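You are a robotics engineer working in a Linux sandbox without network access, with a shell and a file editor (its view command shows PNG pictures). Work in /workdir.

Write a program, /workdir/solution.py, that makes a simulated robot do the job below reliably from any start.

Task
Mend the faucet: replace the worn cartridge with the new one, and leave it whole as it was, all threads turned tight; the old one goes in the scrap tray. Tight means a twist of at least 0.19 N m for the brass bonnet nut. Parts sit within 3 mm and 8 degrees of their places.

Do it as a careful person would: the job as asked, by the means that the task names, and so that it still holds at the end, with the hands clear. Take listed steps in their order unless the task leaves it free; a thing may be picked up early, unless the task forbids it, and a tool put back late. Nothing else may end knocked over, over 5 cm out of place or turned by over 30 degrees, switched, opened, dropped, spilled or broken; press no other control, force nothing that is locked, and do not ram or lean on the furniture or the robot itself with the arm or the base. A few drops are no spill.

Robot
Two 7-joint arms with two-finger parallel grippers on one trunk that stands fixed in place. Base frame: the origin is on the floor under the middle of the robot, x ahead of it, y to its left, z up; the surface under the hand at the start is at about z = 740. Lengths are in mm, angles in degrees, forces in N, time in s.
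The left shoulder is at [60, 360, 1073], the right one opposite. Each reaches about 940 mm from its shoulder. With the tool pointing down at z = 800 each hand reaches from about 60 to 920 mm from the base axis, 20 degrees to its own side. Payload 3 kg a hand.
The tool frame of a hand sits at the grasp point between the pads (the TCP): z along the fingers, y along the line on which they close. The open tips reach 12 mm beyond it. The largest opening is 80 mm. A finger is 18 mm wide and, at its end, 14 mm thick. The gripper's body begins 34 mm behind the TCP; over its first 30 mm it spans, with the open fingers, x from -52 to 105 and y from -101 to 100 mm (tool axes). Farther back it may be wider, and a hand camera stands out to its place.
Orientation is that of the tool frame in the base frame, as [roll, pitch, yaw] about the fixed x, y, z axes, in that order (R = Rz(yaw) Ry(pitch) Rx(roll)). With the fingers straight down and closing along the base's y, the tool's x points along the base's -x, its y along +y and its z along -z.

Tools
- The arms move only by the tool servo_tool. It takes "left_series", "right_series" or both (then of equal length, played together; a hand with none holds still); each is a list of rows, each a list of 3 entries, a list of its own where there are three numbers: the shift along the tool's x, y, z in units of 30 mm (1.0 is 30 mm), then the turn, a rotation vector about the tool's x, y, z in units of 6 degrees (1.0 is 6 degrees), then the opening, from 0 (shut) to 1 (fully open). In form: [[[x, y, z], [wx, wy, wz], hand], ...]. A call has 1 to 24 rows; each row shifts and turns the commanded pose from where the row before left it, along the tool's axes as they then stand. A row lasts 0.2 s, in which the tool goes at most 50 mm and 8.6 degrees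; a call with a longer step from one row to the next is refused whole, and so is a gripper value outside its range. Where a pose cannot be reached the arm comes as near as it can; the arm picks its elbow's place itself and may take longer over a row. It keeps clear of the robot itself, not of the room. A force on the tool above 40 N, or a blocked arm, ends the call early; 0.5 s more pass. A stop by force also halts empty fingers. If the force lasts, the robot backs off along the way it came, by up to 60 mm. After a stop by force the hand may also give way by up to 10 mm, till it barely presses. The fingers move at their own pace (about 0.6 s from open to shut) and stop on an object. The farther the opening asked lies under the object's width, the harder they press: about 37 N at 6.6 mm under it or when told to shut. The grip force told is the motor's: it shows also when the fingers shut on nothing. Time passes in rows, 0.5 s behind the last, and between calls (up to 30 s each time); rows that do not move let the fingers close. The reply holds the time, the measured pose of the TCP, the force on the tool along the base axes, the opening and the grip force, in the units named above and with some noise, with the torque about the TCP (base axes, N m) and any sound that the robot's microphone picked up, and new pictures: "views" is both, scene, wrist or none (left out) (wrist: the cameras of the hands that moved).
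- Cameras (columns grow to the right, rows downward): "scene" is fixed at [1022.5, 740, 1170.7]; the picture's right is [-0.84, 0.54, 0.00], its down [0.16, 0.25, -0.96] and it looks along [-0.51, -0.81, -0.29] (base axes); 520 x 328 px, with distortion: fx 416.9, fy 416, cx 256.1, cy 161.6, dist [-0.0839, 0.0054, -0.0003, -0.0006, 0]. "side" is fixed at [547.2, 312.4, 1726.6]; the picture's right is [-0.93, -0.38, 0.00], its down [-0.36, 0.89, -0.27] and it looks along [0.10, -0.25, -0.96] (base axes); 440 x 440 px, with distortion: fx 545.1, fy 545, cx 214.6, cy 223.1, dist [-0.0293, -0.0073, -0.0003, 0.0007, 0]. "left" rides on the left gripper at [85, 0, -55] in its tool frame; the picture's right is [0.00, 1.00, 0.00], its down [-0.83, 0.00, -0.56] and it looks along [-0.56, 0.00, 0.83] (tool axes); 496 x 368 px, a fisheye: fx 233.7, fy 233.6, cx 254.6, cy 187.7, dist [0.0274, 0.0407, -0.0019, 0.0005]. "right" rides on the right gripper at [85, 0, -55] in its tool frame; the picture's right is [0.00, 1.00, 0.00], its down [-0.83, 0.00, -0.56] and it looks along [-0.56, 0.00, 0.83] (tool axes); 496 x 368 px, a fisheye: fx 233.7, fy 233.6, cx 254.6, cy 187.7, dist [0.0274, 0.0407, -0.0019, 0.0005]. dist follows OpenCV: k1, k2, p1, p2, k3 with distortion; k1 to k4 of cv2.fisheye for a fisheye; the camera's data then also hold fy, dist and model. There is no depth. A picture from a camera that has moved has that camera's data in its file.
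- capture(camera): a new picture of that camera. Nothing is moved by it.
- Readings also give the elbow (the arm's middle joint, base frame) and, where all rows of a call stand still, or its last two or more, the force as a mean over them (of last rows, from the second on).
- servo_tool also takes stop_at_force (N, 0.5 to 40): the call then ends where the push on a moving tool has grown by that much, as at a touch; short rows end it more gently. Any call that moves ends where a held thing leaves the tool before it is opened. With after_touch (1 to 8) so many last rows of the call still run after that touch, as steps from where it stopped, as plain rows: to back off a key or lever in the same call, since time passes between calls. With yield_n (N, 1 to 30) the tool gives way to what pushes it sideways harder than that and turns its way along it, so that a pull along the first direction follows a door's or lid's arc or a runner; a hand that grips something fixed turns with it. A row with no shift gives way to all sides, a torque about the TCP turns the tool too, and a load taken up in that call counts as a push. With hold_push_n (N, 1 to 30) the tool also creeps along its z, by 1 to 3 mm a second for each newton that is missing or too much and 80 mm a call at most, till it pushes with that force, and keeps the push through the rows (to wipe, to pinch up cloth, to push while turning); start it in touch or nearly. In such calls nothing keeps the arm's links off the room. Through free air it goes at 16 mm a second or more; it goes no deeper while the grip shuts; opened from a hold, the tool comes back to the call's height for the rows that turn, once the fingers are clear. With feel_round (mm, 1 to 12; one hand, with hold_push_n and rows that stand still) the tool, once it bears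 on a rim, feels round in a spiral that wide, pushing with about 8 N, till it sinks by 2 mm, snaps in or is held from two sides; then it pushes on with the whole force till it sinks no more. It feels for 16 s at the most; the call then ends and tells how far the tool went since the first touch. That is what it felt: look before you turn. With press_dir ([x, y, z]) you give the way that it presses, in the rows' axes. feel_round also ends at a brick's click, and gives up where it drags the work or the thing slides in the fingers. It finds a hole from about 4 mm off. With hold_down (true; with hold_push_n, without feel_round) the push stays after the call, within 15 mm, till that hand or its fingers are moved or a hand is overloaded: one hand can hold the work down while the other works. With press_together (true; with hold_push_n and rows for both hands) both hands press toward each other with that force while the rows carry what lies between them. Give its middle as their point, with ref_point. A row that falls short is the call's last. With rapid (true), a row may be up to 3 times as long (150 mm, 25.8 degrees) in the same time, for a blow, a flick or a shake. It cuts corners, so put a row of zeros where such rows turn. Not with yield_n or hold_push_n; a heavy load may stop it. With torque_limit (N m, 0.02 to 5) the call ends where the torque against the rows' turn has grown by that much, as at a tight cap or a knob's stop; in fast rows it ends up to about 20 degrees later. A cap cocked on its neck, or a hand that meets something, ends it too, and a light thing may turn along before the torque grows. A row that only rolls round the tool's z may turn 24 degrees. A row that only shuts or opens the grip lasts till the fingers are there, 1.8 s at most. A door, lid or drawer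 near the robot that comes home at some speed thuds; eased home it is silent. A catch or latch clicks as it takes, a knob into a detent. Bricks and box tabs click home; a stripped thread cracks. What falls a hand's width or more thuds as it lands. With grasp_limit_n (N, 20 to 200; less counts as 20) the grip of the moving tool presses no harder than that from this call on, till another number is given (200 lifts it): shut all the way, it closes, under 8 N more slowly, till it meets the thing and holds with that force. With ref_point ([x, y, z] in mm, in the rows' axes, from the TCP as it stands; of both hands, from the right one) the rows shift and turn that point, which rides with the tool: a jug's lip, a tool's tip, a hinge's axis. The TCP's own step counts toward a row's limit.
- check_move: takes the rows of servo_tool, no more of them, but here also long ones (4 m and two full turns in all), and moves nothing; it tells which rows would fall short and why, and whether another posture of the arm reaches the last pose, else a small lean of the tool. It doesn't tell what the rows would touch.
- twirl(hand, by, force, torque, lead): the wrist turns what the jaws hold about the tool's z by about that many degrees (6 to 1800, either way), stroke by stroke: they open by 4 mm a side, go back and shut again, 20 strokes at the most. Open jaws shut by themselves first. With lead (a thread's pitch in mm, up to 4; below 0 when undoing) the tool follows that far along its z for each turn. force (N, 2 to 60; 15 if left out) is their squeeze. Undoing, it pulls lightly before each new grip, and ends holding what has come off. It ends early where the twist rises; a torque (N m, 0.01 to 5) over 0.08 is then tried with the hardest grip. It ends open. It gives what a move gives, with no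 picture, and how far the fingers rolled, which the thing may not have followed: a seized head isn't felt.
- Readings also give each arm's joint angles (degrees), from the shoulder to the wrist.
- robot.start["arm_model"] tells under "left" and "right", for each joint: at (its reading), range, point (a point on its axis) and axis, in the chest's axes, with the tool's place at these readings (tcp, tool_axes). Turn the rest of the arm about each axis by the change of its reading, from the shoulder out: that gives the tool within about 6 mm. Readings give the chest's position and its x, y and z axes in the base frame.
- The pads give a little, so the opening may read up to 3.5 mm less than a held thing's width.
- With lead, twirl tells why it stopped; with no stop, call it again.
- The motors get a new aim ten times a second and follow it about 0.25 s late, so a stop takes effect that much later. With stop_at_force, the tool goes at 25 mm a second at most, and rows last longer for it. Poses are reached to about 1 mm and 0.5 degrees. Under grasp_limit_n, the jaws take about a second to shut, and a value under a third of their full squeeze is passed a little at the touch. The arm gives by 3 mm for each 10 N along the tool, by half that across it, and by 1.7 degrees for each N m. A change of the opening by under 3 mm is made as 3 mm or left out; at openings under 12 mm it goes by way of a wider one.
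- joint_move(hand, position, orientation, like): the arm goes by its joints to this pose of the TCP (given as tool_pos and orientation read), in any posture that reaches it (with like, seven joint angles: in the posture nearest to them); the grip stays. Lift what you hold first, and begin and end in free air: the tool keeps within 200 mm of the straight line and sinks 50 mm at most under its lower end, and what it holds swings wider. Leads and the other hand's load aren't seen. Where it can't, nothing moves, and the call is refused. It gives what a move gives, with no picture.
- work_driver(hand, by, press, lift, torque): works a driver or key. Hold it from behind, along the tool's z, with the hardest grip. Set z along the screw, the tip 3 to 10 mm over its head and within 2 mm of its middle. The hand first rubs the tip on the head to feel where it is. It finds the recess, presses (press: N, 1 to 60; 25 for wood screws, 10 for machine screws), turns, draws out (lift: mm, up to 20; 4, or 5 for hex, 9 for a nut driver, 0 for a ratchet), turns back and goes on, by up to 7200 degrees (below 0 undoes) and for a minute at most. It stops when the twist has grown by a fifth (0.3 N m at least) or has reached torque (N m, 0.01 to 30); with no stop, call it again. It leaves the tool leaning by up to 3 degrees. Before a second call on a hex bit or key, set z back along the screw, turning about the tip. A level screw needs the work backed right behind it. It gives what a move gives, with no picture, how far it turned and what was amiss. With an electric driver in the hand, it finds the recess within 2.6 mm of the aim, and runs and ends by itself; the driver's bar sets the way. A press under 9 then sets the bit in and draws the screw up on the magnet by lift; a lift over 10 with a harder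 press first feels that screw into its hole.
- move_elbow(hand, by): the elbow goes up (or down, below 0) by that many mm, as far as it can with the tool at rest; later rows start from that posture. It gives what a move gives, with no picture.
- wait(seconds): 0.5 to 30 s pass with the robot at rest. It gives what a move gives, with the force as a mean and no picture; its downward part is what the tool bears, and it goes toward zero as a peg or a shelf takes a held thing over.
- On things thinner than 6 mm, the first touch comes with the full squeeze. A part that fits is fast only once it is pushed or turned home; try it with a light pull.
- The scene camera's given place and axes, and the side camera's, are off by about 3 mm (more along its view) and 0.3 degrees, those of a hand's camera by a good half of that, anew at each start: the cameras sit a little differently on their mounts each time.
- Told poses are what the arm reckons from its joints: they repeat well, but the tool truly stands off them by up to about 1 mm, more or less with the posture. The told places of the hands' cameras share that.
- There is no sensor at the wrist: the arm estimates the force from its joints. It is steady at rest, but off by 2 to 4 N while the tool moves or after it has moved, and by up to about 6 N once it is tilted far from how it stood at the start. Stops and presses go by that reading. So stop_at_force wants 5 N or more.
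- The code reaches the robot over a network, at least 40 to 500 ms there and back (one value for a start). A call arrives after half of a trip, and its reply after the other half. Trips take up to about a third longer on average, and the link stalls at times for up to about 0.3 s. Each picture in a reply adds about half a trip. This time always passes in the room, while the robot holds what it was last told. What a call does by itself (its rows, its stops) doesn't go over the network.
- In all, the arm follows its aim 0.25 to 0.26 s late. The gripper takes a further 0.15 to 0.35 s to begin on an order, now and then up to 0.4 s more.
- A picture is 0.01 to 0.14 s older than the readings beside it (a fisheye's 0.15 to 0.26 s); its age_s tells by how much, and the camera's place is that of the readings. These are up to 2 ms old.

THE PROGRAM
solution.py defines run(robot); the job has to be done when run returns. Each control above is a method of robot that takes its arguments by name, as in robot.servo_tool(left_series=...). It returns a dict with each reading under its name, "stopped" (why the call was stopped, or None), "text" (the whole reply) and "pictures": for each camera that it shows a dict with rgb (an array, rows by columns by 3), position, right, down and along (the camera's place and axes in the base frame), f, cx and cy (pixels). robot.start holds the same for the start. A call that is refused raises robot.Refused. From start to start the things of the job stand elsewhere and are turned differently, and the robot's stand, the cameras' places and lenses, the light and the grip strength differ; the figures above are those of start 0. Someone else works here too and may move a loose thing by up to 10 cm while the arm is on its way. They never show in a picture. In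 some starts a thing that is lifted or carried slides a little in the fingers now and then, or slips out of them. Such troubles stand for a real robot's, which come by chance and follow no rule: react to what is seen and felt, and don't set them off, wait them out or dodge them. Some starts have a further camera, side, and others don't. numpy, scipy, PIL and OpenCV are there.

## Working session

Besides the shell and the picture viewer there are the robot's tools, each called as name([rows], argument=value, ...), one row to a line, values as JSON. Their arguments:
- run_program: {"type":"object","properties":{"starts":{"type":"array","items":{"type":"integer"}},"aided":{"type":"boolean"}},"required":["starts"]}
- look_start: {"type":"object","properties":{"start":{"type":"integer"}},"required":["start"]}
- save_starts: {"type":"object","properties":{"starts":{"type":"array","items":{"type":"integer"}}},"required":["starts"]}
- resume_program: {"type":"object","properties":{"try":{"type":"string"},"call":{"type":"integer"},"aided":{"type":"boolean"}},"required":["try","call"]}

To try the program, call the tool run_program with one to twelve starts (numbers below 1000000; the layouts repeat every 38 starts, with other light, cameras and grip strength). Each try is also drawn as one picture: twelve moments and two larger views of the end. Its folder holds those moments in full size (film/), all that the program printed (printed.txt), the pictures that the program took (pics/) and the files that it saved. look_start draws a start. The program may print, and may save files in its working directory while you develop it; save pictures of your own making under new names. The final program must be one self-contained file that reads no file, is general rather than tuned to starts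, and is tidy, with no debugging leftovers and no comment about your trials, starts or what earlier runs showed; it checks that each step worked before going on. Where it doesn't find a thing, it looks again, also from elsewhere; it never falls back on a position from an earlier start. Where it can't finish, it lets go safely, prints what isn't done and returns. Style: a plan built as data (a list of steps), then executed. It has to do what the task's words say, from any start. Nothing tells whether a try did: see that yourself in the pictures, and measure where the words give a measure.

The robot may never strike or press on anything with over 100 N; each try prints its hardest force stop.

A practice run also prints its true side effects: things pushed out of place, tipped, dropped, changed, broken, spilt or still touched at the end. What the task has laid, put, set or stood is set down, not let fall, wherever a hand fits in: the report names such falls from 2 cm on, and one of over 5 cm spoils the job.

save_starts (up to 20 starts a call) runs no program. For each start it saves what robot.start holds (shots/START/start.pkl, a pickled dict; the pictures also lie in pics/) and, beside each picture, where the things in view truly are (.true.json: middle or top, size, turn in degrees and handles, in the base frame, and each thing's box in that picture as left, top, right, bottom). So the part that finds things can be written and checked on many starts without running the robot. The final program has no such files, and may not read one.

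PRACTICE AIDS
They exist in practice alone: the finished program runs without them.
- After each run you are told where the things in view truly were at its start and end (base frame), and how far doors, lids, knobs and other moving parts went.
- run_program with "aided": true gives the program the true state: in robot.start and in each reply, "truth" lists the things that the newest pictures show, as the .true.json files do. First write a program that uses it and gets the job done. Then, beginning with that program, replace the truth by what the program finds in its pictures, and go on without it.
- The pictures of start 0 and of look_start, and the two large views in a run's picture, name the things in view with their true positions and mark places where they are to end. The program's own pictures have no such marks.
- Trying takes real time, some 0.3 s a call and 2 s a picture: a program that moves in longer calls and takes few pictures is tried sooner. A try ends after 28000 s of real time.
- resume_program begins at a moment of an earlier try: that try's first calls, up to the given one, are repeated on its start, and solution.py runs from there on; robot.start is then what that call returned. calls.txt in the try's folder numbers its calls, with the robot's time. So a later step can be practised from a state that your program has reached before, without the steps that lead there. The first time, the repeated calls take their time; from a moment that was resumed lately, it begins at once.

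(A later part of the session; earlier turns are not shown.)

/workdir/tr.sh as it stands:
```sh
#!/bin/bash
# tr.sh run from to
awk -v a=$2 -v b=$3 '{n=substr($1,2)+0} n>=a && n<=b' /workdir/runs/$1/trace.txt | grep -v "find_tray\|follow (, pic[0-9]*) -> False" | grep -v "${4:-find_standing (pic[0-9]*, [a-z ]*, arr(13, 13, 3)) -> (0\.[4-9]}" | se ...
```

View /workdir/view/a.png

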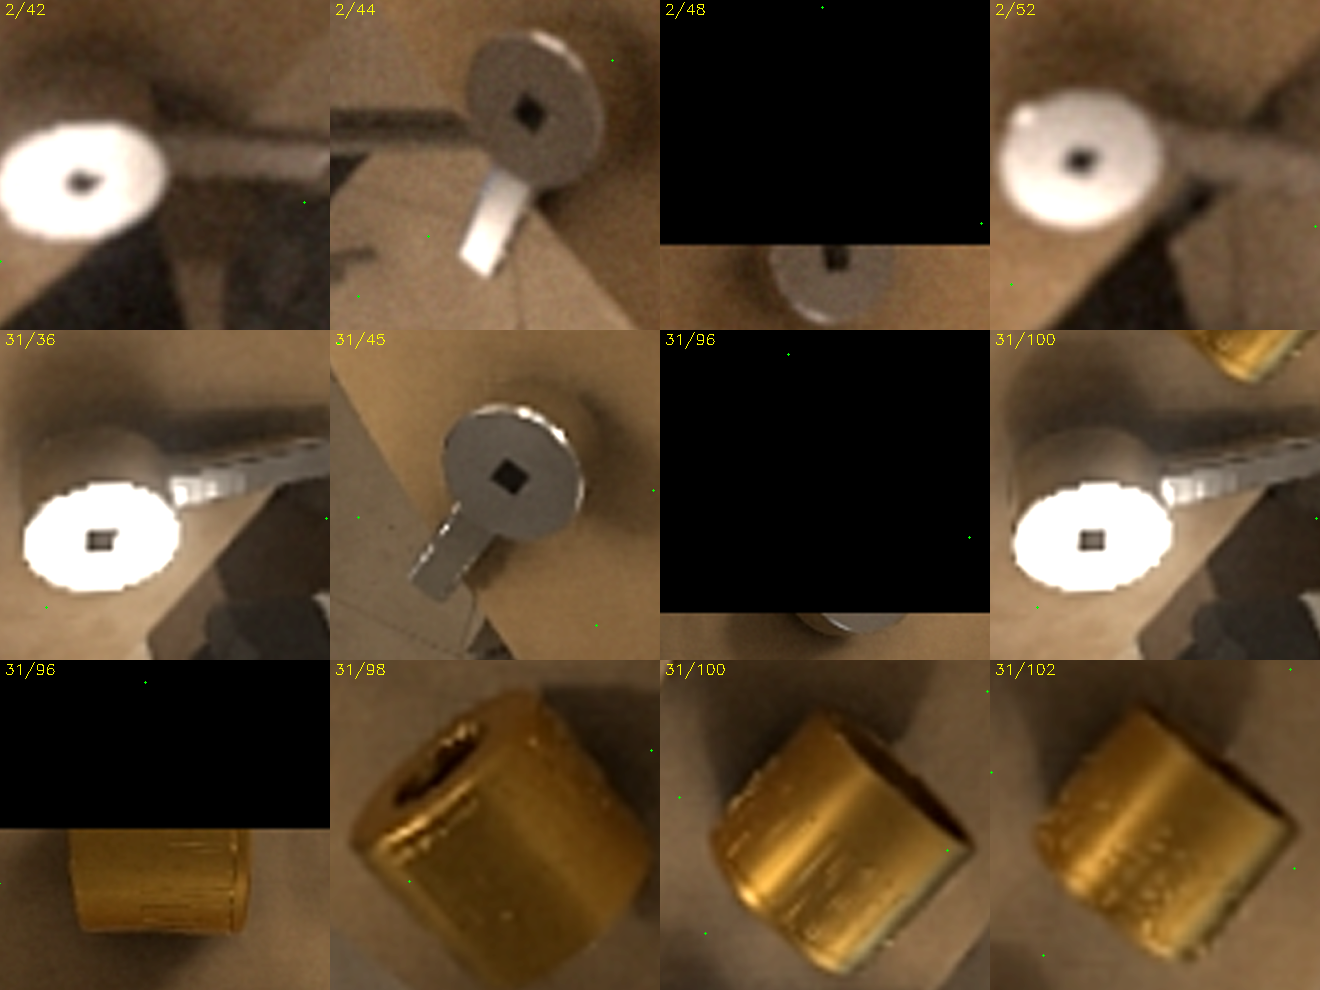

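```bash
cd /workdir; ./tr.sh 029_start2 135 222 | cut -c1-170
```

```text
[135]    mv1 t269.9 [654.2, 45.8, 866.3] [180.0, -0.1, 134.6] F[-0.1, 0.9, 2.2] Tz0.13 g32.3   
[135] > grip (, worn cartridge)
[136]    mv1 t271.4 [654.2, 46.0, 866.2] [-180.0, -0.1, 134.8] F[0.0, 1.1, 2.1] Tz0.22 g9.0   
[137]    mv10 t274.4 [654.1, 45.9, 880.1] [180.0, 0.0, 134.6] F[0.4, 1.7, 0.6] Tz0.1 g9.0   
[138]    mv2 t275.7 [654.1, 45.5, 935.0] [-179.9, -0.1, 134.6] F[0.9, 2.3, -0.2] Tz0.07 g9.0   
[138] > set_down (, )
[138] best_pose (, worn cartridge, 12) -> ([670. 174. 808.], -60.00, 0.00)
[139]    mv5 t277.8 [670.0, 174.3, 935.0] [179.7, 0.0, 120.0] F[-0.7, 0.3, 1.9] Tz0.08 g9.0   
[140] find_standing (pic140, lever) -> (0.34, [471.15  -3.12 740.  ])
[140] follow (, pic140) -> True
[140] best_pose (, worn cartridge, 12) -> ([670. 174. 808.], -60.00, 0.00)
[141]    mv2 t279.8 [670.0, 174.0, 935.0] [179.7, 0.0, 120.0] F[-0.6, 0.5, 1.8] Tz0.07 g9.0   
[142] find_standing (pic142, lever) -> (0.32, [471.53  -3.31 740.  ])
[142] find_standing (pic142, lever) -> (0.32, [471.47  -3.24 740.  ])
[142] find_held (pic142, Hold(worn cartridge,[ -0.  -0. -64.],p0.0,y90.0), [670. 174. 935.]) -> (0.43, [  0.77  -0.   -63.21], 0.25) 0.5s
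[142] Hold(worn cartridge,[  0.77  -0.   -63.21],p0.3,y90.0)
[143]    mv2 t282.4 [669.8, 174.0, 899.5] [-179.9, 0.2, 120.0] F[1.1, 1.9, 1.7] Tz0.07 g9.0   
[144]    mv22 t287.7 [669.5, 174.3, 813.1] [-180.0, 0.1, 120.0] F[-0.7, 0.4, 1.2] Tz0.11 g9.0 {'saf': 7}  
[145]    mv8 t289.8 [670.5, 174.1, 808.0] [-180.0, 0.0, 120.0] F[-0.2, 1.0, 1.2] Tz0.01 g9.0 {'saf': 7} STOP row 6 : force 
[145] > release (, [670.75 173.67 744.  ])
[146]    mv1 t291.2 [669.5, 174.3, 808.0] [-180.0, 0.0, 120.0] F[-0.2, 0.4, 1.4] Tz0.03 g25.1   
[147]    mv3 t292.7 [669.5, 173.9, 857.9] [-180.0, 0.0, 120.0] F[1.6, 1.8, 0.5] Tz0.01 g25.1   
[148] find_standing (pic148, worn cartridge) -> (0.50, [669.57 173.3  744.  ])
[148] STEP push in the new cartridge
[148] > lower_onto_faucet (, new cartridge)
[148] > take (, new cartridge)
[149]    mv3 t294.8 [670.4, 174.3, 935.1] [-180.0, 0.0, 120.0] F[0.6, 1.3, 0.8] Tz0.13 g32.1   
[149] > read_yaw (, new cartridge)
[150]    mv14 t298.5 [617.0, -104.2, 934.3] [-179.9, -0.1, -154.9] F[-0.5, 2.6, 1.9] Tz0.04 g32.1   
[151] find_standing (pic151, lever) -> (0.21, [477.69  -1.18 740.  ])
[151] find_standing (pic151, lever) -> (0.39, [476.35   6.89 740.  ])
[151] follow (, pic151) -> True
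[151] find_standing (pic151, new cartridge) -> (0.72, [618.42 -98.8  740.  ])
[152]    mv17 t303.7 [618.8, -99.0, 935.1] [-179.9, -0.3, 95.6] F[-0.4, 2.5, 0.8] Tz0.13 g32.1   
[153] find_standing (pic153, lever) -> (0.34, [474.3    3.68 740.  ])
[153] follow (, pic153) -> True
[153] find_standing (pic153, new cartridge) -> (0.74, [617.78 -99.25 740.  ])
[154]    mv17 t308.7 [618.3, -98.9, 935.0] [179.9, -0.2, -14.5] F[-0.6, 2.1, 1.5] Tz0.01 g32.1   
[155] find_standing (pic155, lever) -> (0.32, [479.35   1.96 740.  ])
[155] find_standing (pic155, lever) -> (0.32, [479.23   1.9  740.  ])
[155] find_standing (pic155, nut) -> (0.00, None)
[155] find_standing (pic155, nut) -> (0.23, [689.55 239.58 740.  ])
[155] find_standing (pic155, new cartridge) -> (0.75, [617.63 -98.98 740.  ])
[155] peak_yaw (arr(360,)) -> 305.50
[155] best_pose (, new cartridge, 15) -> ([617.63 -98.98 804.  ], -54.50, 0.00)
[156]    mv20 t314.7 [617.6, -98.8, 934.5] [-179.8, 0.0, 125.5] F[-0.4, 1.9, 1.0] Tz0.03 g32.1   
[158]    mv3 t316.8 [617.3, -99.8, 847.5] [179.9, -0.2, 125.4] F[-1.2, 2.0, 3.0] Tz0.06 g32.1   
[159]    mv2 t318.0 [618.0, -99.4, 839.9] [179.9, -0.2, 125.4] F[-0.7, 2.0, 1.3] Tz0.18 g32.1 {'saf': 7}  
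[161]    mv1 t319.7 [618.0, -99.4, 840.0] [179.9, -0.2, 125.4] F[-0.7, 2.1, 1.4] Tz0.18 g32.1   
[162]    mv9 t322.4 [619.1, -99.8, 804.0] [-179.8, 0.1, 125.4] F[0.2, 2.8, 2.0] Tz0.06 g32.1 {'saf': 7}  
[162] > grip (, new cartridge)
[163]    mv1 t323.9 [618.9, -99.8, 804.1] [-179.8, 0.2, 125.4] F[0.4, 2.8, 2.2] Tz0.03 g9.0   
[164]    mv4 t325.5 [618.1, -99.1, 934.8] [-179.8, 0.1, 125.4] F[-0.3, 1.8, 0.4] Tz0.1 g9.0   
[165]    mv15 t329.4 [653.9, 45.6, 935.5] [-179.8, 0.1, -135.4] F[0.5, 1.3, 1.6] Tz0.09 g9.0   
[166] find_held (pic166, Hold(new cartridge,[ -0.  -0. -64.],p0.0,y360.0), [653.9  45.6 935.5]) -> (0.62, [ -2.3   -0.01 -62.63], 1.15) 0.6s
[166] Hold(new cartridge,[ -2.3   -0.01 -62.63],p1.2,y360.0)
[167]    mv1 t331.5 [654.6, 46.2, 935.5] [180.0, 1.2, -135.0] F[1.1, 1.5, 0.7] Tz0.09 g9.0   
[168]    mv13 t334.9 [655.5, 47.2, 885.9] [179.9, 1.2, -135.5] F[-0.1, 3.2, 2.9] Tz0.13 g9.0 {'saf': 7}  
[169]    mv1 t335.9 [655.6, 47.2, 885.2] [-180.0, 1.2, -135.5] F[-0.1, 2.9, 3.5] Tz0.07 g9.0   
[170]    mv11 t337.4 [655.8, 46.9, 884.9] [-180.0, 1.2, -135.5] F[0.2, 2.9, 4.3] Tz0.02 g9.0 {'saf': 7} STOP row 3 : force 
[171]    mv1 t338.5 [655.8, 47.1, 889.0] [-180.0, 1.2, -135.5] F[0.3, 2.5, 1.9] Tz0.0 g9.0   
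[172]    mv1 t339.5 [655.5, 47.1, 885.1] [-180.0, 1.2, -135.5] F[0.7, 2.3, 2.3] Tz0.04 g9.0   
[173]    mv11 t341.0 [655.7, 46.8, 884.8] [-180.0, 1.2, -135.5] F[0.4, 2.1, 2.6] Tz0.04 g9.0 {'saf': 7} STOP row 3 : force 
[174]    mv1 t342.1 [655.5, 47.2, 889.0] [-180.0, 1.2, -135.5] F[-0.4, 1.3, 2.2] Tz-0.02 g9.0   
[175]    mv1 t343.3 [656.7, 47.1, 885.6] [-180.0, 1.2, -135.5] F[0.4, 1.0, 2.2] Tz-0.04 g9.0   
[176]    mv11 t344.8 [656.8, 46.9, 884.8] [-180.0, 1.2, -135.5] F[0.3, 1.2, 2.5] Tz-0.03 g9.0 {'saf': 7} STOP row 3 : force 
[177]    mv1 t345.8 [656.7, 47.1, 888.9] [-180.0, 1.2, -135.5] F[0.9, 1.3, 1.9] Tz-0.03 g9.0   
[178]    mv1 t346.9 [655.8, 48.3, 885.6] [180.0, 1.2, -135.0] F[0.5, 0.6, 2.5] Tz0.07 g9.0   
[179]    mv11 t348.5 [656.1, 48.2, 884.9] [180.0, 1.2, -135.0] F[1.0, 0.4, 2.3] Tz0.08 g9.0 {'saf': 7} STOP row 3 : force 
[180]    mv1 t349.5 [655.9, 48.0, 888.1] [179.9, 1.2, -135.5] F[0.7, 0.5, 1.8] Tz0.07 g9.0   
[181]    mv1 t350.6 [655.4, 48.3, 885.7] [180.0, 1.2, -135.5] F[0.1, 1.3, 2.2] Tz0.09 g9.0   
[182]    mv11 t352.2 [655.3, 47.6, 884.8] [179.9, 1.2, -135.5] F[-0.7, 1.1, 1.9] Tz0.06 g9.0 {'saf': 7} STOP row 4 : force 
[183]    mv1 t353.3 [655.1, 47.9, 888.7] [180.0, 1.2, -135.5] F[-0.3, 2.0, 1.5] Tz0.08 g9.0   
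[184]    mv1 t354.4 [655.1, 47.6, 885.5] [180.0, 1.2, -135.5] F[-0.4, 1.2, 2.3] Tz0.1 g9.0   
[185]    mv11 t356.0 [654.6, 46.5, 883.9] [-179.9, 1.0, -135.0] F[-0.8, 0.0, 3.1] Tz0.01 g9.0 {'saf': 7} STOP row 4 : force 
[186]    mv1 t357.1 [654.5, 47.5, 887.3] [180.0, 1.1, -135.0] F[-0.4, 0.6, 1.7] Tz-0.02 g9.0   
[187]    mv1 t358.2 [655.8, 46.2, 885.4] [-179.9, 1.1, -135.0] F[-0.6, 1.3, 1.8] Tz0.0 g9.0   
[188]    mv11 t359.8 [655.4, 45.7, 883.8] [180.0, 1.0, -135.5] F[-0.8, 0.6, 1.3] Tz0.02 g9.0 {'saf': 7} STOP row 4 : force 
[189]    mv1 t360.8 [655.2, 46.1, 888.1] [-180.0, 1.1, -135.5] F[-0.1, 0.7, 0.5] Tz-0.04 g9.0   
[190]    mv1 t361.9 [656.4, 47.0, 885.9] [-179.9, 1.0, -135.5] F[-0.3, 0.7, 0.9] Tz0.02 g9.0   
[191]    mv11 t363.4 [656.6, 46.7, 884.9] [-180.0, 1.1, -135.5] F[0.0, 1.3, 0.0] Tz0.02 g9.0 {'saf': 7} STOP row 3 : force 
[192]    mv1 t364.4 [655.6, 46.7, 888.4] [-179.9, 1.1, -135.5] F[-0.3, 1.8, 0.2] Tz-0.03 g9.0   
[193]    mv1 t365.5 [657.7, 48.0, 885.7] [-179.9, 1.0, -135.5] F[0.1, 2.3, 0.5] Tz0.11 g9.0   
[194]    mv11 t366.8 [657.3, 46.5, 884.8] [180.0, 1.1, -135.5] F[-0.8, 2.3, 1.4] Tz0.1 g9.0 {'saf': 7} STOP row 2 : force 
[195]    mv1 t367.9 [657.1, 46.7, 888.5] [-179.9, 1.1, -135.5] F[-0.1, 2.7, 0.6] Tz0.08 g9.0   
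[196]    mv1 t368.9 [656.4, 48.3, 885.6] [-179.9, 1.0, -135.5] F[0.8, 3.0, 0.5] Tz0.14 g9.0   
[197]    mv11 t370.4 [657.0, 47.5, 884.7] [179.7, 1.5, -135.0] F[0.1, 3.6, 1.7] Tz0.1 g9.0 {'saf': 7} STOP row 3 : force 
[198]    mv1 t371.5 [656.8, 48.1, 888.4] [179.7, 1.5, -135.1] F[0.1, 2.8, 1.0] Tz0.03 g9.0   
[199]    mv1 t372.5 [655.9, 49.5, 885.9] [-180.0, 1.1, -135.5] F[0.3, 2.1, 1.8] Tz0.04 g9.0   
[200]    mv11 t374.0 [656.6, 48.3, 884.6] [179.9, 1.2, -135.4] F[-0.1, 1.0, 2.4] Tz-0.01 g9.0 {'saf': 7} STOP row 3 : force 
[201]    mv1 t375.1 [656.4, 48.6, 888.9] [179.9, 1.2, -135.4] F[-0.3, 1.1, 1.0] Tz-0.02 g9.0   
[202]    mv1 t376.1 [654.7, 47.7, 885.1] [179.9, 1.2, -135.4] F[0.2, 2.0, 1.1] Tz0.05 g9.0   
[203]    mv11 t377.8 [655.1, 48.7, 884.8] [179.9, 1.2, -135.4] F[0.8, 2.4, 0.6] Tz0.04 g9.0 {'saf': 7} STOP row 4 : force 
[204]    mv1 t378.8 [654.5, 48.5, 888.7] [179.9, 1.2, -135.4] F[0.0, 2.0, -0.3] Tz0.01 g9.0   
[205]    mv1 t379.8 [654.3, 47.5, 885.3] [179.9, 1.2, -135.4] F[0.2, 1.5, -0.2] Tz0.09 g9.0   
[206]    mv11 t381.3 [654.4, 47.0, 884.6] [179.9, 1.2, -135.4] F[0.1, 1.6, 0.1] Tz0.13 g9.0 {'saf': 7} STOP row 3 : force 
[207]    mv1 t382.4 [654.2, 47.2, 888.8] [179.9, 1.2, -135.4] F[-0.3, 1.4, -0.3] Tz0.09 g9.0   
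[208]    mv1 t383.4 [654.3, 46.1, 885.4] [179.9, 1.2, -135.4] F[0.4, 1.9, 0.3] Tz0.16 g9.0   
[209]    mv11 t385.0 [654.3, 45.6, 883.5] [179.9, 1.2, -135.4] F[0.6, 1.7, 1.0] Tz0.11 g9.0 {'saf': 7} STOP row 4 : force 
[210]    mv1 t386.1 [654.7, 46.5, 887.2] [179.8, 1.2, -135.4] F[0.8, 1.8, -0.2] Tz0.02 g9.0   
[211]    mv1 t387.2 [655.8, 45.6, 886.1] [-179.8, 0.8, -135.4] F[0.7, 2.1, 0.8] Tz0.04 g9.0   
[212]    mv11 t388.7 [655.5, 45.5, 884.0] [-179.8, 0.8, -135.4] F[-0.1, 1.6, 1.3] Tz0.03 g9.0 {'saf': 7} STOP row 3 : force 
[213]    mv1 t389.7 [655.4, 45.6, 888.4] [-179.8, 1.2, -135.4] F[-0.1, 2.6, 0.7] Tz-0.04 g9.0   
[214]    mv1 t390.7 [657.0, 46.1, 886.1] [-179.8, 1.2, -135.4] F[0.2, 2.7, 0.7] Tz0.0 g9.0   
[215]    mv11 t392.2 [656.7, 46.2, 884.6] [-179.8, 1.3, -135.4] F[0.2, 2.0, 1.0] Tz0.02 g9.0 {'saf': 7} STOP row 3 : force 
[216]    mv1 t393.3 [656.4, 45.9, 888.5] [-179.8, 1.2, -135.4] F[0.3, 2.0, 0.0] Tz0.0 g9.0   
[216] PRINT While trying to push in the new cartridge: the new cartridge does not go onto the faucet.
[216] STEP push in the new cartridge
[216] > lower_onto_faucet (, new cartridge)
[216] > take (, new cartridge)
[217]    mv2 t394.5 [656.2, 46.2, 934.8] [179.7, 1.3, -135.4] F[1.1, 2.1, 0.2] Tz0.0 g9.0   
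[218]    mv2 t395.9 [657.0, 48.0, 934.7] [-179.9, 0.9, -135.4] F[1.2, 2.1, 0.2] Tz0.04 g9.0   
[219] find_held (pic219, Hold(new cartridge,[ -2.3   -0.01 -62.63],p1.2,y360.0), [657.   48.  934.7]) -> (0.60, [ -0.39   0.17 -63.03], 1.45) 0.6s
[219] Hold(new cartridge,[ -0.39   0.17 -63.03],p1.4,y360.0)
[220]    mv1 t398.0 [655.5, 47.0, 935.7] [-179.9, 1.6, -135.3] F[0.5, 1.6, 0.7] Tz0.06 g9.0   
[221]    mv13 t401.5 [654.8, 46.7, 886.6] [-179.9, 1.6, -135.3] F[-0.5, 2.0, 1.2] Tz0.12 g9.0 {'saf': 7}  
[222]    mv1 t402.6 [654.7, 46.8, 885.1] [-179.9, 1.6, -135.4] F[-0.6, 1.4, 1.1] Tz0.11 g9.0   
```

```bash
cd /workdir; for s in 10 13 17 19; do echo == $s; grep -n "STEP\|PRINT" runs/029_start$s/trace.txt | cut -d: -f2- | tr '\n' ' '; echo; done
```

```text
== 10
[0] STEP find the faucet, the tray and the new cartridge [26] STEP take off the lever [42] STEP take off the dome [57] STEP unscrew the nut [97] STEP take off the nut [106] STEP take off the ring [125] STEP put the worn cartridge in the tray [141] STEP push in the new cartridge [167] STEP put the ring back [229] PRINT While trying to put the ring back: the ring does not go onto the faucet. [229] STEP put the ring back [268] STEP put the nut back [285] STEP tighten the nut [341] STEP push the dome back on [361] STEP push the lever back on [381] STEP take the hand away [383] PRINT The faucet is mended. 
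== 13
[0] STEP find the faucet, the tray and the new cartridge [26] STEP take off the lever [40] STEP take off the dome [55] STEP unscrew the nut [95] STEP take off the nut [105] STEP take off the ring [120] STEP put the worn cartridge in the tray [135] STEP push in the new cartridge [161] STEP put the ring back [180] STEP put the nut back [197] STEP tighten the nut [423] STEP push the dome back on [443] STEP push the lever back on [463] STEP take the hand away [465] PRINT The faucet is mended. 
== 17
[0] STEP find the faucet, the tray and the new cartridge [26] STEP take off the lever [42] STEP take off the dome [57] STEP unscrew the nut [97] STEP take off the nut [106] STEP take off the ring [121] STEP put the worn cartridge in the tray [136] STEP push in the new cartridge [162] STEP put the ring back [181] STEP put the nut back [198] STEP tighten the nut [297] STEP push the dome back on [317] STEP push the lever back on [337] STEP take the hand away [339] PRINT The faucet is mended. 
== 19
[0] STEP find the faucet, the tray and the new cartridge [26] STEP take off the lever [43] STEP take off the dome [58] STEP unscrew the nut [99] STEP take off the nut [108] STEP take off the ring [123] STEP put the worn cartridge in the tray [138] STEP push in the new cartridge [186] STEP put the ring back [205] STEP put the nut back [222] STEP tighten the nut [287] STEP push the dome back on [307] STEP push the lever back on [327] STEP take the hand away [329] PRINT The faucet is mended. 
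```

```bash
cd /workdir; ./tr.sh 029_start10 106 125 | cut -c1-150;  ./tr.sh 029_start10 167 270 | cut -c1-150 | grep -v "mv1 "
```

```text
[106] find_standing (pic106, nut) -> (0.69, [678.56  71.19 740.  ])
[106] STEP take off the ring
[106] > take (, ring)
[107]    mv4 t182.5 [677.5, 72.3, 935.3] [180.0, 0.1, 132.4] F[1.3, -0.6, 0.1] Tz-0.05 g63.9   
[108]    mv5 t184.1 [654.6, -96.4, 934.8] [-179.8, -0.5, 104.6] F[0.7, -0.7, 0.2] Tz0.08 g56.1   
[109]    mv3 t185.3 [653.3, -97.3, 860.6] [-180.0, 0.3, 104.6] F[1.4, -1.3, -0.6] Tz0.05 g56.1   
[110]    mv1 t186.1 [653.5, -96.2, 855.0] [-180.0, 0.3, 104.6] F[0.9, -0.4, 1.4] Tz0.04 g56.1   
[110] > grip (, ring)
[111]    mv1 t187.7 [653.8, -96.7, 855.0] [179.8, 0.0, 104.6] F[1.4, -0.1, 3.5] Tz-0.03 g32.5   
[112]    mv10 t190.3 [654.2, -96.7, 868.3] [179.8, 0.0, 104.6] F[0.3, 1.2, 1.2] Tz-0.2 g32.5   
[113]    mv2 t191.3 [653.9, -97.3, 934.9] [-179.9, -0.1, 104.6] F[0.7, 1.1, -0.6] Tz-0.19 g32.5   
[113] > set_down (, )
[113] best_pose (, ring, 28) -> ([701.78 191.55 754.5 ], -75.48, 0.00)
[114]    mv10 t193.9 [702.5, 191.4, 935.4] [-179.9, -0.1, 104.6] F[1.5, -0.9, -0.1] Tz-0.03 g32.2   
[115] find_standing (pic115, lever) -> (0.37, [544.64  24.95 740.  ])
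[115] find_held (pic115, Hold(ring,[ -0.   -0.  -14.5],p0.0,y120.0), [702.5 191.4 935.4]) -> (0.51, [ -2.69  -0.04 -15.93], 0.52) 0.5s
[115] Hold(ring,[ -2.69  -0.04 -15.93],p0.5,y120.0)
[115] best_pose (, ring, 28) -> ([702.49 188.96 755.93], -75.48, 0.52)
[116]    mv2 t195.9 [703.1, 189.9, 935.5] [179.9, 0.6, 104.6] F[1.6, -1.0, 0.4] Tz-0.02 g32.2   
[117] find_standing (pic117, lever) -> (0.39, [544.12  24.21 740.  ])
[117] find_held (pic117, Hold(ring,[ -2.69  -0.04 -15.93],p0.5,y120.0), [703.1 189.9 935.5]) -> (0.50, [ -0.47   0.1  -19.07], -2.81) 0.5s
[117] Hold(ring,[ -0.47   0.1  -19.07],p-2.8,y120.0)
[117] best_pose (, ring, 28) -> ([ 581.52 -240.04  759.07], -225.48, -2.81)
[118]    mv22 t201.8 [574.0, -233.2, 934.0] [-180.0, -2.6, -45.4] F[1.3, 0.1, -0.4] Tz0.11 g32.2   
[119] find_standing (pic119, dome) -> (0.00, None)
[119] find_standing (pic119, dome) -> (0.26, [568.23 -40.94 740.  ])
[119] find_held (pic119, Hold(ring,[ -0.47   0.1  -19.07],p-2.8,y120.0), [ 574.  -233.2  934. ]) -> (0.70, [ -0.03  -0.07 -19.34], -2.42) 0.6s
[119] Hold(ring,[ -0.03  -0.07 -19.34],p-2.4,y120.0)
[120]    mv3 t204.2 [577.3, -237.6, 849.4] [-179.9, -2.7, -45.9] F[-1.0, -0.1, -2.1] Tz-0.06 g32.2   
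[121]    mv22 t209.2 [581.4, -239.6, 764.9] [-180.0, -2.6, -45.3] F[2.1, 0.1, -0.2] Tz0.11 g32.2 {'saf': 7}  
[122]    mv8 t211.1 [581.8, -239.7, 758.9] [-180.0, -2.6, -45.3] F[1.6, 0.5, 0.9] Tz0.11 g32.2 {'saf': 7} STOP row 6 : force 
[122] > release (, [ 581.91 -239.71  740.  ])
[123]    mv1 t212.4 [581.8, -239.7, 758.8] [-180.0, -2.6, -45.3] F[1.6, 0.4, 1.0] Tz0.1 g48.4   
[124]    mv3 t213.6 [580.3, -238.0, 809.2] [-180.0, -2.8, -45.3] F[0.3, 0.9, -2.1] Tz-0.06 g48.4   
[125] find_standing (pic125, ring) -> (0.85, [ 582.55 -240.49  740.  ])
[125] STEP put the worn cartridge in the tray
[125] > take (, worn cartridge)
[167] find_standing (pic167, new cartridge) -> (0.63, [654.81 -96.38 802.  ])
[167] STEP put the ring back
[167] > lower_onto_faucet (, ring)
[167] > take (, ring)
[168] best_pose (, ring, 15) -> ([ 581.19 -241.15  755.83], -105.48, 8.00)
[169]    mv22 t292.7 [588.6, -216.9, 934.9] [179.7, 8.1, 74.3] F[0.5, -1.6, 0.6] Tz-0.11 g56.1   
[171]    mv3 t294.3 [584.7, -229.0, 848.1] [179.7, 8.1, 74.4] F[1.1, -0.1, 0.9] Tz-0.05 g56.1   
[172]    mv19 t298.7 [581.8, -238.9, 775.5] [-179.8, 8.2, 74.5] F[0.4, -0.9, -1.0] Tz-0.04 g56.1 {'saf': 7}  
[175]    mv5 t301.3 [581.9, -241.5, 755.1] [-179.7, 8.1, 74.5] F[-0.3, -3.0, 0.1] Tz0.19 g56.1 {'saf': 7}  
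[175] > grip (, ring)
[177]    mv6 t304.8 [588.6, -217.0, 934.6] [179.9, 8.1, 74.5] F[1.6, -0.8, 0.1] Tz-0.03 g32.5   
[178]    mv21 t309.5 [653.1, -96.8, 935.1] [179.9, 7.9, -135.5] F[-1.5, -0.4, -0.6] Tz0.04 g32.5   
[179] find_held (pic179, Hold(ring,[ -0.   -0.  -14.5],p8.0,y0.0), [653.1 -96.8 935.1]) -> (0.59, [  1.63  -0.07 -16.6 ], 6.93) 0.6s
[179] Hold(ring,[  1.63  -0.07 -16.6 ],p6.9,y0.0)
[181]    mv16 t314.8 [652.3, -97.7, 871.9] [-180.0, 6.8, -135.6] F[-0.8, 1.1, -2.3] Tz0.09 g32.5 {'saf': 7}  
[183]    mv8 t317.0 [653.0, -97.9, 867.7] [-180.0, 6.8, -135.6] F[-0.2, -0.7, -1.8] Tz0.12 g32.5 {'saf': 7} STOP row 4 : force 
[186]    mv8 t320.1 [652.4, -97.3, 867.6] [-179.9, 6.9, -135.6] F[0.2, -1.7, 0.5] Tz-0.01 g32.5 {'saf': 7} STOP row 5 : force 
[189]    mv8 t323.1 [653.7, -97.7, 867.3] [-180.0, 7.2, -135.2] F[0.3, 0.3, -0.4] Tz0.14 g32.5 {'saf': 7} STOP row 5 : force 
[192]    mv8 t326.2 [653.0, -97.2, 867.1] [-179.8, 6.7, -135.7] F[0.3, -0.3, -2.3] Tz0.03 g32.5 {'saf': 7} STOP row 5 : force 
[195]    mv8 t329.3 [652.2, -96.7, 867.0] [180.0, 7.2, -135.7] F[0.3, -1.6, -0.9] Tz0.15 g32.5 {'saf': 7} STOP row 5 : force 
[198]    mv8 t332.3 [652.0, -97.9, 867.3] [180.0, 6.8, -135.6] F[0.5, 0.2, -0.8] Tz0.05 g32.5 {'saf': 7} STOP row 5 : force 
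[201]    mv8 t335.4 [652.8, -98.5, 867.2] [180.0, 6.8, -135.6] F[0.9, -0.5, -0.6] Tz0.0 g32.5 {'saf': 7} STOP row 5 : force 
[204]    mv8 t338.5 [653.0, -98.7, 867.0] [-180.0, 6.8, -135.1] F[0.7, -0.4, -0.4] Tz0.02 g32.5 {'saf': 7} STOP row 5 : force 
[207]    mv8 t341.6 [655.3, -96.6, 865.3] [-180.0, 7.0, -135.5] F[0.8, 0.0, 1.6] Tz0.18 g32.5 {'saf': 7} STOP row 5 : force 
[210]    mv8 t344.8 [654.3, -96.0, 864.3] [-180.0, 7.0, -135.5] F[1.1, -0.2, -1.0] Tz-0.03 g32.5 {'saf': 7} STOP row 5 : force 
[213]    mv8 t348.1 [653.6, -95.8, 865.4] [-179.9, 7.0, -135.5] F[1.3, -0.3, 1.3] Tz-0.01 g32.5 {'saf': 7} STOP row 6 : force 
[216]    mv8 t351.2 [651.5, -96.1, 866.5] [-179.7, 7.0, -135.5] F[-0.4, -0.5, -0.5] Tz0.04 g32.5 {'saf': 7} STOP row 5 : force 
[219]    mv8 t354.4 [651.6, -97.8, 866.7] [-179.9, 6.8, -135.5] F[-0.8, 0.6, -1.9] Tz0.11 g32.5 {'saf': 7} STOP row 5 : force 
[222]    mv8 t357.4 [651.5, -98.6, 866.7] [180.0, 6.8, -135.5] F[0.0, 0.0, 0.9] Tz-0.02 g32.5 {'saf': 7} STOP row 5 : force 
[225]    mv8 t360.4 [652.9, -99.2, 866.7] [180.0, 6.9, -135.4] F[-0.6, -1.2, 0.5] Tz0.19 g32.5 {'saf': 7} STOP row 4 : force 
[228]    mv8 t363.5 [654.4, -98.6, 866.4] [180.0, 6.9, -135.4] F[-0.9, -0.6, -1.6] Tz0.09 g32.5 {'saf': 7} STOP row 5 : force 
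[229] PRINT While trying to put the ring back: the ring does not go onto the faucet.
[229] STEP put the ring back
[229] > lower_onto_faucet (, ring)
[229] > take (, ring)
[230]    mv2 t365.3 [653.2, -98.4, 934.5] [180.0, 6.9, -135.4] F[1.5, 0.0, -1.4] Tz0.04 g32.5   
[231]    mv2 t366.2 [652.5, -97.5, 935.0] [-179.9, 6.9, -135.4] F[1.1, 0.6, -2.0] Tz-0.01 g32.5   
[232] find_held (pic232, Hold(ring,[  1.63  -0.07 -16.6 ],p6.9,y0.0), [652.5 -97.5 935. ]) -> (0.56, [  0.75   0.03 -16.61], 2.20) 0.6s
[232] Hold(ring,[  0.75   0.03 -16.61],p2.2,y0.0)
[232] > take (, ring)
[233]    mv2 t368.0 [654.1, -96.9, 934.9] [179.8, 2.4, -135.4] F[0.5, -1.8, -2.0] Tz0.11 g32.5   
[234] find_held (pic234, Hold(ring,[  0.75   0.03 -16.61],p2.2,y0.0), [654.1 -96.9 934.9]) -> (0.58, [  0.87  -0.02 -16.68], 2.51) 0.6s
[234] Hold(ring,[  0.87  -0.02 -16.68],p2.5,y0.0)
[236]    mv16 t373.3 [653.1, -97.4, 870.6] [-179.8, 2.7, -135.4] F[1.0, -0.5, 0.9] Tz0.13 g32.5 {'saf': 7}  
[238]    mv8 t375.6 [653.3, -97.5, 867.2] [179.8, 2.4, -135.4] F[1.3, -0.5, 0.1] Tz0.1 g32.5 {'saf': 7} STOP row 5 : force 
[241]    mv8 t378.7 [653.0, -97.0, 867.1] [180.0, 2.6, -135.4] F[0.3, -0.6, -0.3] Tz0.11 g32.5 {'saf': 7} STOP row 5 : force 
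[244]    mv8 t381.8 [654.8, -96.5, 865.5] [179.9, 2.6, -135.4] F[1.0, -0.5, 1.4] Tz0.06 g32.5 {'saf': 7} STOP row 5 : force 
[247]    mv8 t385.0 [654.1, -96.2, 865.2] [-180.0, 2.6, -135.3] F[1.1, 1.4, 0.1] Tz-0.02 g32.5 {'saf': 7} STOP row 6 : force 
[250]    mv8 t388.2 [653.8, -96.0, 865.2] [180.0, 2.6, -135.4] F[1.3, -0.9, 0.2] Tz0.1 g32.5 {'saf': 7} STOP row 5 : force 
[253]    mv8 t391.4 [653.0, -97.7, 866.0] [-179.9, 2.3, -135.7] F[0.5, -1.4, -0.5] Tz0.13 g32.5 {'saf': 7} STOP row 5 : force 
[256]    mv8 t394.7 [652.5, -98.1, 865.5] [179.8, 2.7, -135.3] F[1.1, 0.3, -0.7] Tz0.07 g32.5 {'saf': 7} STOP row 5 : force 
[259]    mv8 t397.9 [653.6, -98.0, 865.8] [-179.9, 2.3, -135.2] F[1.1, 0.1, -0.7] Tz0.1 g32.5 {'saf': 7} STOP row 5 : force 
[262]    mv8 t401.1 [655.0, -97.1, 864.5] [-179.9, 2.3, -135.7] F[0.5, 0.6, 0.3] Tz0.28 g32.5 {'saf': 7} STOP row 6 : force 
[265]    mv8 t404.8 [655.3, -95.8, 855.9] [179.8, 2.7, -135.3] F[0.2, 2.3, 0.0] Tz0.12 g32.5 {'saf': 7} STOP row 8 : force 
[265] > check_seated (, ring)
[265] > release (, [653.78 -96.45 840.  ])
[267]    mv3 t407.2 [654.0, -95.4, 906.4] [179.8, 2.7, -135.3] F[0.1, 0.4, -1.5] Tz-0.08 g48.7   
[268] find_standing (pic268, ring) -> (0.48, [653.39 -96.1  840.  ])
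[268] STEP put the nut back
[268] > lower_onto_faucet (, nut)
[268] > take (, nut)
[269] best_pose (, nut, 15) -> ([678.35  70.5  772.  ], -40.48, 0.00)
[270]    mv13 t411.8 [679.1, 71.0, 934.5] [-179.9, 0.2, 139.4] F[0.9, 0.3, -0.9] Tz-0.01 g70.7   
```

```bash
cd /workdir; ./tr.sh 029_start13 197 300 | sed 's/\[-\?1[78][09]\.[0-9], -\?0\.[0-9], /[/; s/\[68[0-9.]*, -13[0-9.]*, /[/' | cut -c1-130
```

```text
[197]    mv1 t333.0 [848.6] [-120.0] F[-1.4, 2.2, -0.2] Tz0.14 g63.2   
[197] STEP tighten the nut
[198]    mv3 t334.2 [935.2] [-120.0] F[-0.3, 0.4, -2.0] Tz0.11 g63.2   
[199]    mv18 t338.4 [690.1, -132.2, 935.1] [10.0] F[-2.1, 0.5, -1.0] Tz0.14 g70.2   
[200]    mv3 t339.5 [855.3] [9.9] F[-2.2, 1.8, -1.0] Tz0.12 g70.2   
[201]    mv1 t340.3 [849.0] [10.0] F[-1.9, 2.2, 0.2] Tz0.14 g70.2   
[201] > grip (, nut)
[202]    mv1 t342.0 [849.1] [9.9] F[-1.8, 2.4, 0.6] Tz0.09 g48.4   
[203]    mv1 t342.8 [849.1] [9.9] F[-2.2, 2.3, 2.8] Tz0.08 g48.4   [(-135.0, 837.0)]
[204]    mv24 t345.4 [849.0] [-17.2] F[-1.2, -0.3, -0.9] Tz0.09 g48.4 {'tl': 0.15} STOP row 7 : torque [(-162.0, 837.0)]
[205]    mv2 t346.4 [849.0] [-18.4] F[-2.0, -0.1, 1.4] Tz0.05 g48.4   [(-164.0, 837.0)]
[206]    mv2 t347.4 [849.0] [-19.7] F[-2.1, -0.7, 1.5] Tz0.06 g48.4   [(-165.0, 837.0)]
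[207]    mv24 t348.5 [848.9] [-26.0] F[-0.2, 0.5, 1.2] Tz0.18 g48.4 {'tl': 0.15} STOP row 3 : torque [(-171.0, 837.0)]
[208]    mv2 t349.5 [848.9] [-27.3] F[-1.6, 0.1, 3.0] Tz0.2 g48.4   [(-173.0, 837.0)]
[209]    mv2 t350.4 [848.9] [-28.7] F[-2.5, 0.8, 3.2] Tz0.14 g48.4   [(-174.0, 837.0)]
[210]    mv2 t351.4 [848.9] [-29.7] F[-2.1, 0.8, 3.0] Tz0.08 g48.4   [(-175.0, 837.0)]
[211]    mv2 t352.4 [848.9] [-30.9] F[-1.6, 0.6, 3.1] Tz0.1 g48.4   [(-176.0, 837.0)]
[212]    mv2 t353.4 [848.9] [-32.5] F[-1.9, 1.1, 3.2] Tz0.21 g48.4   [(-178.0, 837.0)]
[213]    mv2 t354.4 [848.9] [-33.5] F[-1.6, 0.7, 2.4] Tz0.26 g48.4   [(-179.0, 837.0)]
[214]    mv2 t355.3 [848.9] [-34.6] F[-1.4, 0.6, 2.3] Tz0.12 g48.4   [(-180.0, 837.0)]
[215]    mv2 t356.3 [848.9] [-36.0] F[-1.6, 0.1, 2.8] Tz0.21 g48.4   [(179.0, 837.0)]
[216]    mv2 t357.3 [848.9] [-37.2] F[-1.9, 0.1, 2.8] Tz0.21 g48.4   [(178.0, 837.0)]
[217]    mv2 t358.2 [848.9] [-38.4] F[-2.0, 0.3, 2.8] Tz0.19 g48.4   [(176.0, 837.0)]
[218]    mv2 t359.2 [848.9] [-39.6] F[-2.5, 0.4, 3.5] Tz0.18 g48.4   [(175.0, 837.0)]
[219]    mv2 t360.2 [848.9] [-41.1] F[-3.5, 0.7, 3.7] Tz0.04 g48.4   [(174.0, 837.0)]
[220]    mv2 t361.1 [848.9] [-42.1] F[-3.3, 0.6, 3.7] Tz0.09 g48.4   [(173.0, 837.0)]
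[221]    mv2 t362.1 [848.9] [-43.4] F[-3.1, 0.9, 3.4] Tz0.03 g48.4   [(171.0, 837.0)]
[222]    mv24 t363.1 [848.9] [-47.6] F[-1.3, 0.9, 1.1] Tz0.11 g48.4 {'tl': 0.15} STOP row 3 : torque [(167.0, 837.0)]
[223]    mv2 t364.1 [848.8] [-48.7] F[-2.1, 1.5, 2.5] Tz0.15 g48.4   [(166.0, 837.0)]
[224]    mv2 t365.1 [848.8] [-49.9] F[-1.4, 1.0, 2.9] Tz0.21 g48.4   [(165.0, 837.0)]
[225]    mv2 t366.0 [848.8] [-51.4] F[-1.3, 2.0, 2.6] Tz0.28 g48.4   [(163.0, 837.0)]
[226]    mv2 t367.0 [848.8] [-52.5] F[-1.3, 2.1, 2.7] Tz0.12 g48.4   [(162.0, 837.0)]
[227]    mv2 t368.0 [848.8] [-54.1] F[-1.3, 2.9, 2.9] Tz0.06 g48.4   [(161.0, 837.0)]
[228]    mv2 t369.0 [848.8] [-55.2] F[-1.3, 3.4, 2.9] Tz0.02 g48.4   [(160.0, 837.0)]
[229]    mv2 t369.9 [848.8] [-56.3] F[-1.3, 3.6, 2.9] Tz0.11 g48.4   [(158.0, 837.0)]
[230]    mv24 t372.8 [848.7] [-85.9] F[-0.6, 2.0, -0.6] Tz0.15 g48.4 {'tl': 0.15} STOP row 6 : torque [(129.0, 837.0)]
[231]    mv2 t373.8 [848.7] [-86.8] F[-2.2, 1.8, 0.8] Tz0.2 g48.4   [(128.0, 837.0)]
[232]    mv2 t374.8 [848.7] [-88.4] F[-2.8, 2.4, 0.6] Tz0.22 g48.4   [(126.0, 837.0)]
[233]    mv2 t375.8 [848.7] [-89.7] F[-2.7, 2.7, 0.9] Tz0.24 g48.4   [(125.0, 837.0)]
[234]    mv2 t376.7 [848.7] [-90.7] F[-2.0, 2.2, 2.0] Tz0.21 g48.4   [(124.0, 837.0)]
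[235]    mv2 t377.7 [848.7] [-92.1] F[-1.7, 2.2, 2.5] Tz0.2 g48.4   [(123.0, 837.0)]
[236]    mv2 t378.7 [848.6] [-93.4] F[-2.1, 1.2, 2.6] Tz0.31 g48.4   [(121.0, 837.0)]
[237]    mv2 t379.6 [848.6] [-94.5] F[-2.3, 0.6, 2.6] Tz0.26 g48.4   [(120.0, 837.0)]
[238]    mv2 t380.6 [848.6] [-95.8] F[-2.3, 0.7, 2.7] Tz0.24 g48.4   [(119.0, 837.0)]
[239]    mv2 t381.6 [848.6] [-97.1] F[-1.6, 0.4, 2.5] Tz0.11 g48.4   [(118.0, 837.0)]
[240]    mv2 t382.6 [848.6] [-98.1] F[-1.8, 0.7, 2.2] Tz0.16 g48.4   [(117.0, 837.0)]
[241]    mv2 t383.5 [848.6] [-99.4] F[-2.4, 1.0, 1.5] Tz0.15 g48.4   [(115.0, 837.0)]
[242]    mv2 t384.5 [848.6] [-100.7] F[-2.4, 0.7, 1.7] Tz0.11 g48.4   [(114.0, 837.0)]
[243]    mv2 t385.5 [848.6] [-102.1] F[-2.4, 0.8, 1.2] Tz0.07 g48.4   [(113.0, 837.0)]
[244]    mv2 t386.5 [848.6] [-103.4] F[-2.8, 0.6, 1.8] Tz0.23 g48.4   [(111.0, 837.0)]
[245]    mv2 t387.4 [848.6] [-104.5] F[-2.5, 0.2, 2.1] Tz0.22 g48.4   [(110.0, 837.0)]
[246]    mv2 t388.4 [848.6] [-105.8] F[-2.9, 0.7, 1.8] Tz0.19 g48.4   [(109.0, 837.0)]
[247]    mv2 t389.4 [848.6] [-107.2] F[-3.3, 0.5, 1.7] Tz0.17 g48.4   [(107.0, 837.0)]
[248]    mv2 t390.4 [848.6] [-108.2] F[-3.2, 0.4, 2.5] Tz0.15 g48.4   [(106.0, 837.0)]
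[249]    mv2 t391.3 [848.6] [-109.5] F[-3.1, -0.1, 1.9] Tz0.14 g48.4   [(105.0, 837.0)]
[250]    mv2 t392.3 [848.6] [-110.8] F[-2.9, -0.4, 1.9] Tz0.07 g48.4   [(104.0, 837.0)]
[251]    mv2 t393.3 [848.6] [-112.1] F[-2.6, 0.4, 1.8] Tz0.14 g48.4   [(103.0, 837.0)]
[252]    mv2 t394.3 [848.6] [-113.4] F[-3.0, 0.0, 1.8] Tz0.17 g48.4   [(101.0, 837.0)]
[253]    mv2 t395.2 [848.6] [-114.4] F[-2.7, 0.0, 1.8] Tz0.22 g48.4   [(100.0, 837.0)]
[254]    mv2 t396.2 [848.5] [-115.8] F[-2.4, 0.4, 2.2] Tz0.18 g48.4   [(99.0, 837.0)]
[255]    mv2 t397.2 [848.5] [-117.1] F[-2.3, 0.3, 2.7] Tz0.25 g48.4   [(98.0, 837.0)]
[256]    mv2 t398.2 [848.5] [-118.2] F[-2.5, 0.2, 2.6] Tz0.27 g48.4   [(96.0, 837.0)]
[257]    mv2 t399.1 [848.5] [-119.6] F[-2.1, 0.5, 3.0] Tz0.23 g48.4   [(95.0, 837.0)]
[258]    mv2 t400.1 [848.5] [-120.9] F[-1.8, 1.2, 3.3] Tz0.15 g48.4   [(94.0, 837.0)]
[259]    mv2 t401.1 [848.5] [-121.9] F[-1.3, 0.6, 3.0] Tz0.23 g48.4   [(93.0, 837.0)]
[260]    mv2 t402.1 [848.5] [-123.2] F[-1.4, -0.9, 2.7] Tz0.21 g48.4   [(91.0, 837.0)]
[261]    mv2 t403.0 [848.5] [-124.5] F[-1.6, -0.4, 2.5] Tz0.14 g48.4   [(90.0, 837.0)]
[262]    mv2 t404.0 [848.5] [-125.8] F[-0.8, 0.1, 2.4] Tz0.02 g48.4   [(89.0, 837.0)]
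[263]    mv2 t405.0 [848.5] [-127.1] F[-1.6, -0.1, 3.1] Tz0.14 g48.4   [(88.0, 837.0)]
[264]    mv2 t406.0 [848.5] [-128.2] F[-1.3, 0.1, 3.1] Tz0.22 g48.4   [(86.0, 837.0)]
[265]    mv2 t406.9 [848.5] [-129.5] F[-1.7, -0.2, 3.6] Tz0.28 g48.4   [(85.0, 837.0)]
[266]    mv2 t407.9 [848.5] [-130.9] F[-2.0, 0.9, 3.1] Tz0.26 g48.4   [(84.0, 837.0)]
[267]    mv2 t408.9 [848.5] [-132.0] F[-1.9, 0.7, 2.7] Tz0.18 g48.4   [(83.0, 837.0)]
[268]    mv2 t409.9 [848.5] [-133.1] F[-1.9, 0.2, 3.0] Tz0.2 g48.4   [(82.0, 837.0)]
[269]    mv2 t410.8 [848.5] [-134.4] F[-1.7, 0.7, 2.9] Tz0.21 g48.4   [(80.0, 837.0)]
[270]    mv2 t411.8 [848.5] [-135.7] F[-1.9, 0.3, 2.9] Tz0.17 g48.4   [(79.0, 837.0)]
[271]    mv2 t412.8 [848.6] [-137.2] F[-2.0, 0.2, 2.7] Tz0.09 g48.4   [(77.0, 837.0)]
[272]    mv2 t413.8 [848.6] [-138.2] F[-2.6, -0.2, 3.1] Tz0.07 g48.4   [(76.0, 837.0)]
[273]    mv2 t414.8 [848.6] [-139.5] F[-3.1, -0.3, 2.6] Tz0.14 g48.4   [(75.0, 837.0)]
[274]    mv2 t415.7 [848.6] [-140.9] F[-3.2, 0.2, 1.9] Tz0.16 g48.4   [(74.0, 837.0)]
[275]    mv2 t416.7 [848.6] [-142.0] F[-3.4, 0.3, 1.8] Tz0.16 g48.4   [(73.0, 837.0)]
[276]    mv2 t417.6 [848.6] [-143.3] F[-2.4, 0.9, 1.7] Tz0.18 g48.4   [(71.0, 837.0)]
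[277]    mv2 t418.6 [848.6] [-144.6] F[-2.6, 0.2, 1.9] Tz0.06 g48.4   [(70.0, 837.0)]
[278]    mv2 t419.6 [848.6] [-145.7] F[-3.1, 0.7, 1.9] Tz0.12 g48.4   [(69.0, 837.0)]
[279]    mv2 t420.6 [848.6] [-147.3] F[-2.8, -0.4, 1.7] Tz0.16 g48.4   [(67.0, 837.0)]
[280]    mv2 t421.6 [848.6] [-148.2] F[-2.8, 0.0, 1.8] Tz0.23 g48.4   [(66.0, 837.0)]
[281]    mv2 t422.5 [848.6] [-149.5] F[-2.6, 0.1, 1.4] Tz0.26 g48.4   [(65.0, 837.0)]
[282]    mv2 t423.5 [848.6] [-150.8] F[-2.6, 0.6, 2.0] Tz0.3 g48.4   [(64.0, 837.0)]
[283]    mv2 t424.5 [848.6] [-152.2] F[-2.3, 0.1, 2.0] Tz0.25 g48.4   [(62.0, 837.0)]
[284]    mv2 t425.4 [848.6] [-153.2] F[-1.9, 0.2, 2.0] Tz0.26 g48.4   [(61.0, 837.0)]
[285]    mv2 t426.4 [848.6] [-154.6] F[-2.3, 0.2, 1.9] Tz0.16 g48.4   [(60.0, 837.0)]
[286]    mv2 t427.4 [848.6] [-155.6] F[-2.2, 0.0, 1.6] Tz0.24 g48.4   [(59.0, 837.0)]
[287]    mv2 t428.4 [848.6] [-156.9] F[-1.5, 0.8, 2.3] Tz0.19 g48.4   [(58.0, 837.0)]
[288]    mv2 t429.3 [848.6] [-158.3] F[-1.4, 1.4, 2.5] Tz0.22 g48.4   [(56.0, 837.0)]
[289]    mv2 t430.3 [848.5] [-159.6] F[-0.7, 1.1, 2.4] Tz0.1 g48.4   [(55.0, 837.0)]
[290]    mv2 t431.4 [848.5] [-160.6] F[-0.6, 0.7, 2.0] Tz0.2 g48.4   [(54.0, 837.0)]
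[291]    mv2 t432.3 [848.5] [-161.9] F[-0.5, 0.6, 2.6] Tz0.24 g48.4   [(53.0, 837.0)]
[292]    mv2 t433.3 [848.5] [-163.2] F[0.5, 0.1, 2.6] Tz0.16 g48.4   [(51.0, 837.0)]
[293]    mv2 t434.3 [848.5] [-164.5] F[1.3, 0.1, 2.1] Tz0.1 g48.4   [(50.0, 837.0)]
[294]    mv2 t435.3 [848.5] [-165.9] F[0.6, 0.3, 2.0] Tz0.15 g48.4   [(49.0, 837.0)]
[295]    mv2 t436.2 [848.5] [-166.9] F[0.5, 0.6, 2.5] Tz0.08 g48.4   [(48.0, 837.0)]
[296]    mv2 t437.2 [848.5] [-168.2] F[0.6, 1.1, 2.2] Tz0.15 g48.4   [(46.0, 837.0)]
[297]    mv2 t438.2 [848.5] [-169.6] F[1.0, 1.7, 2.7] Tz0.17 g48.4   [(45.0, 836.0)]
[298]    mv2 t439.1 [848.5] [-170.8] F[0.6, 2.1, 3.0] Tz0.2 g48.4   [(44.0, 836.0)]
[299]    mv2 t440.1 [848.5] [-172.1] F[0.9, 1.5, 3.1] Tz0.19 g48.4   [(43.0, 836.0)]
[300]    mv2 t441.1 [848.5] [-173.1] F[1.3, 1.6, 3.3] Tz0.22 g48.4   [(42.0, 836.0)]
```

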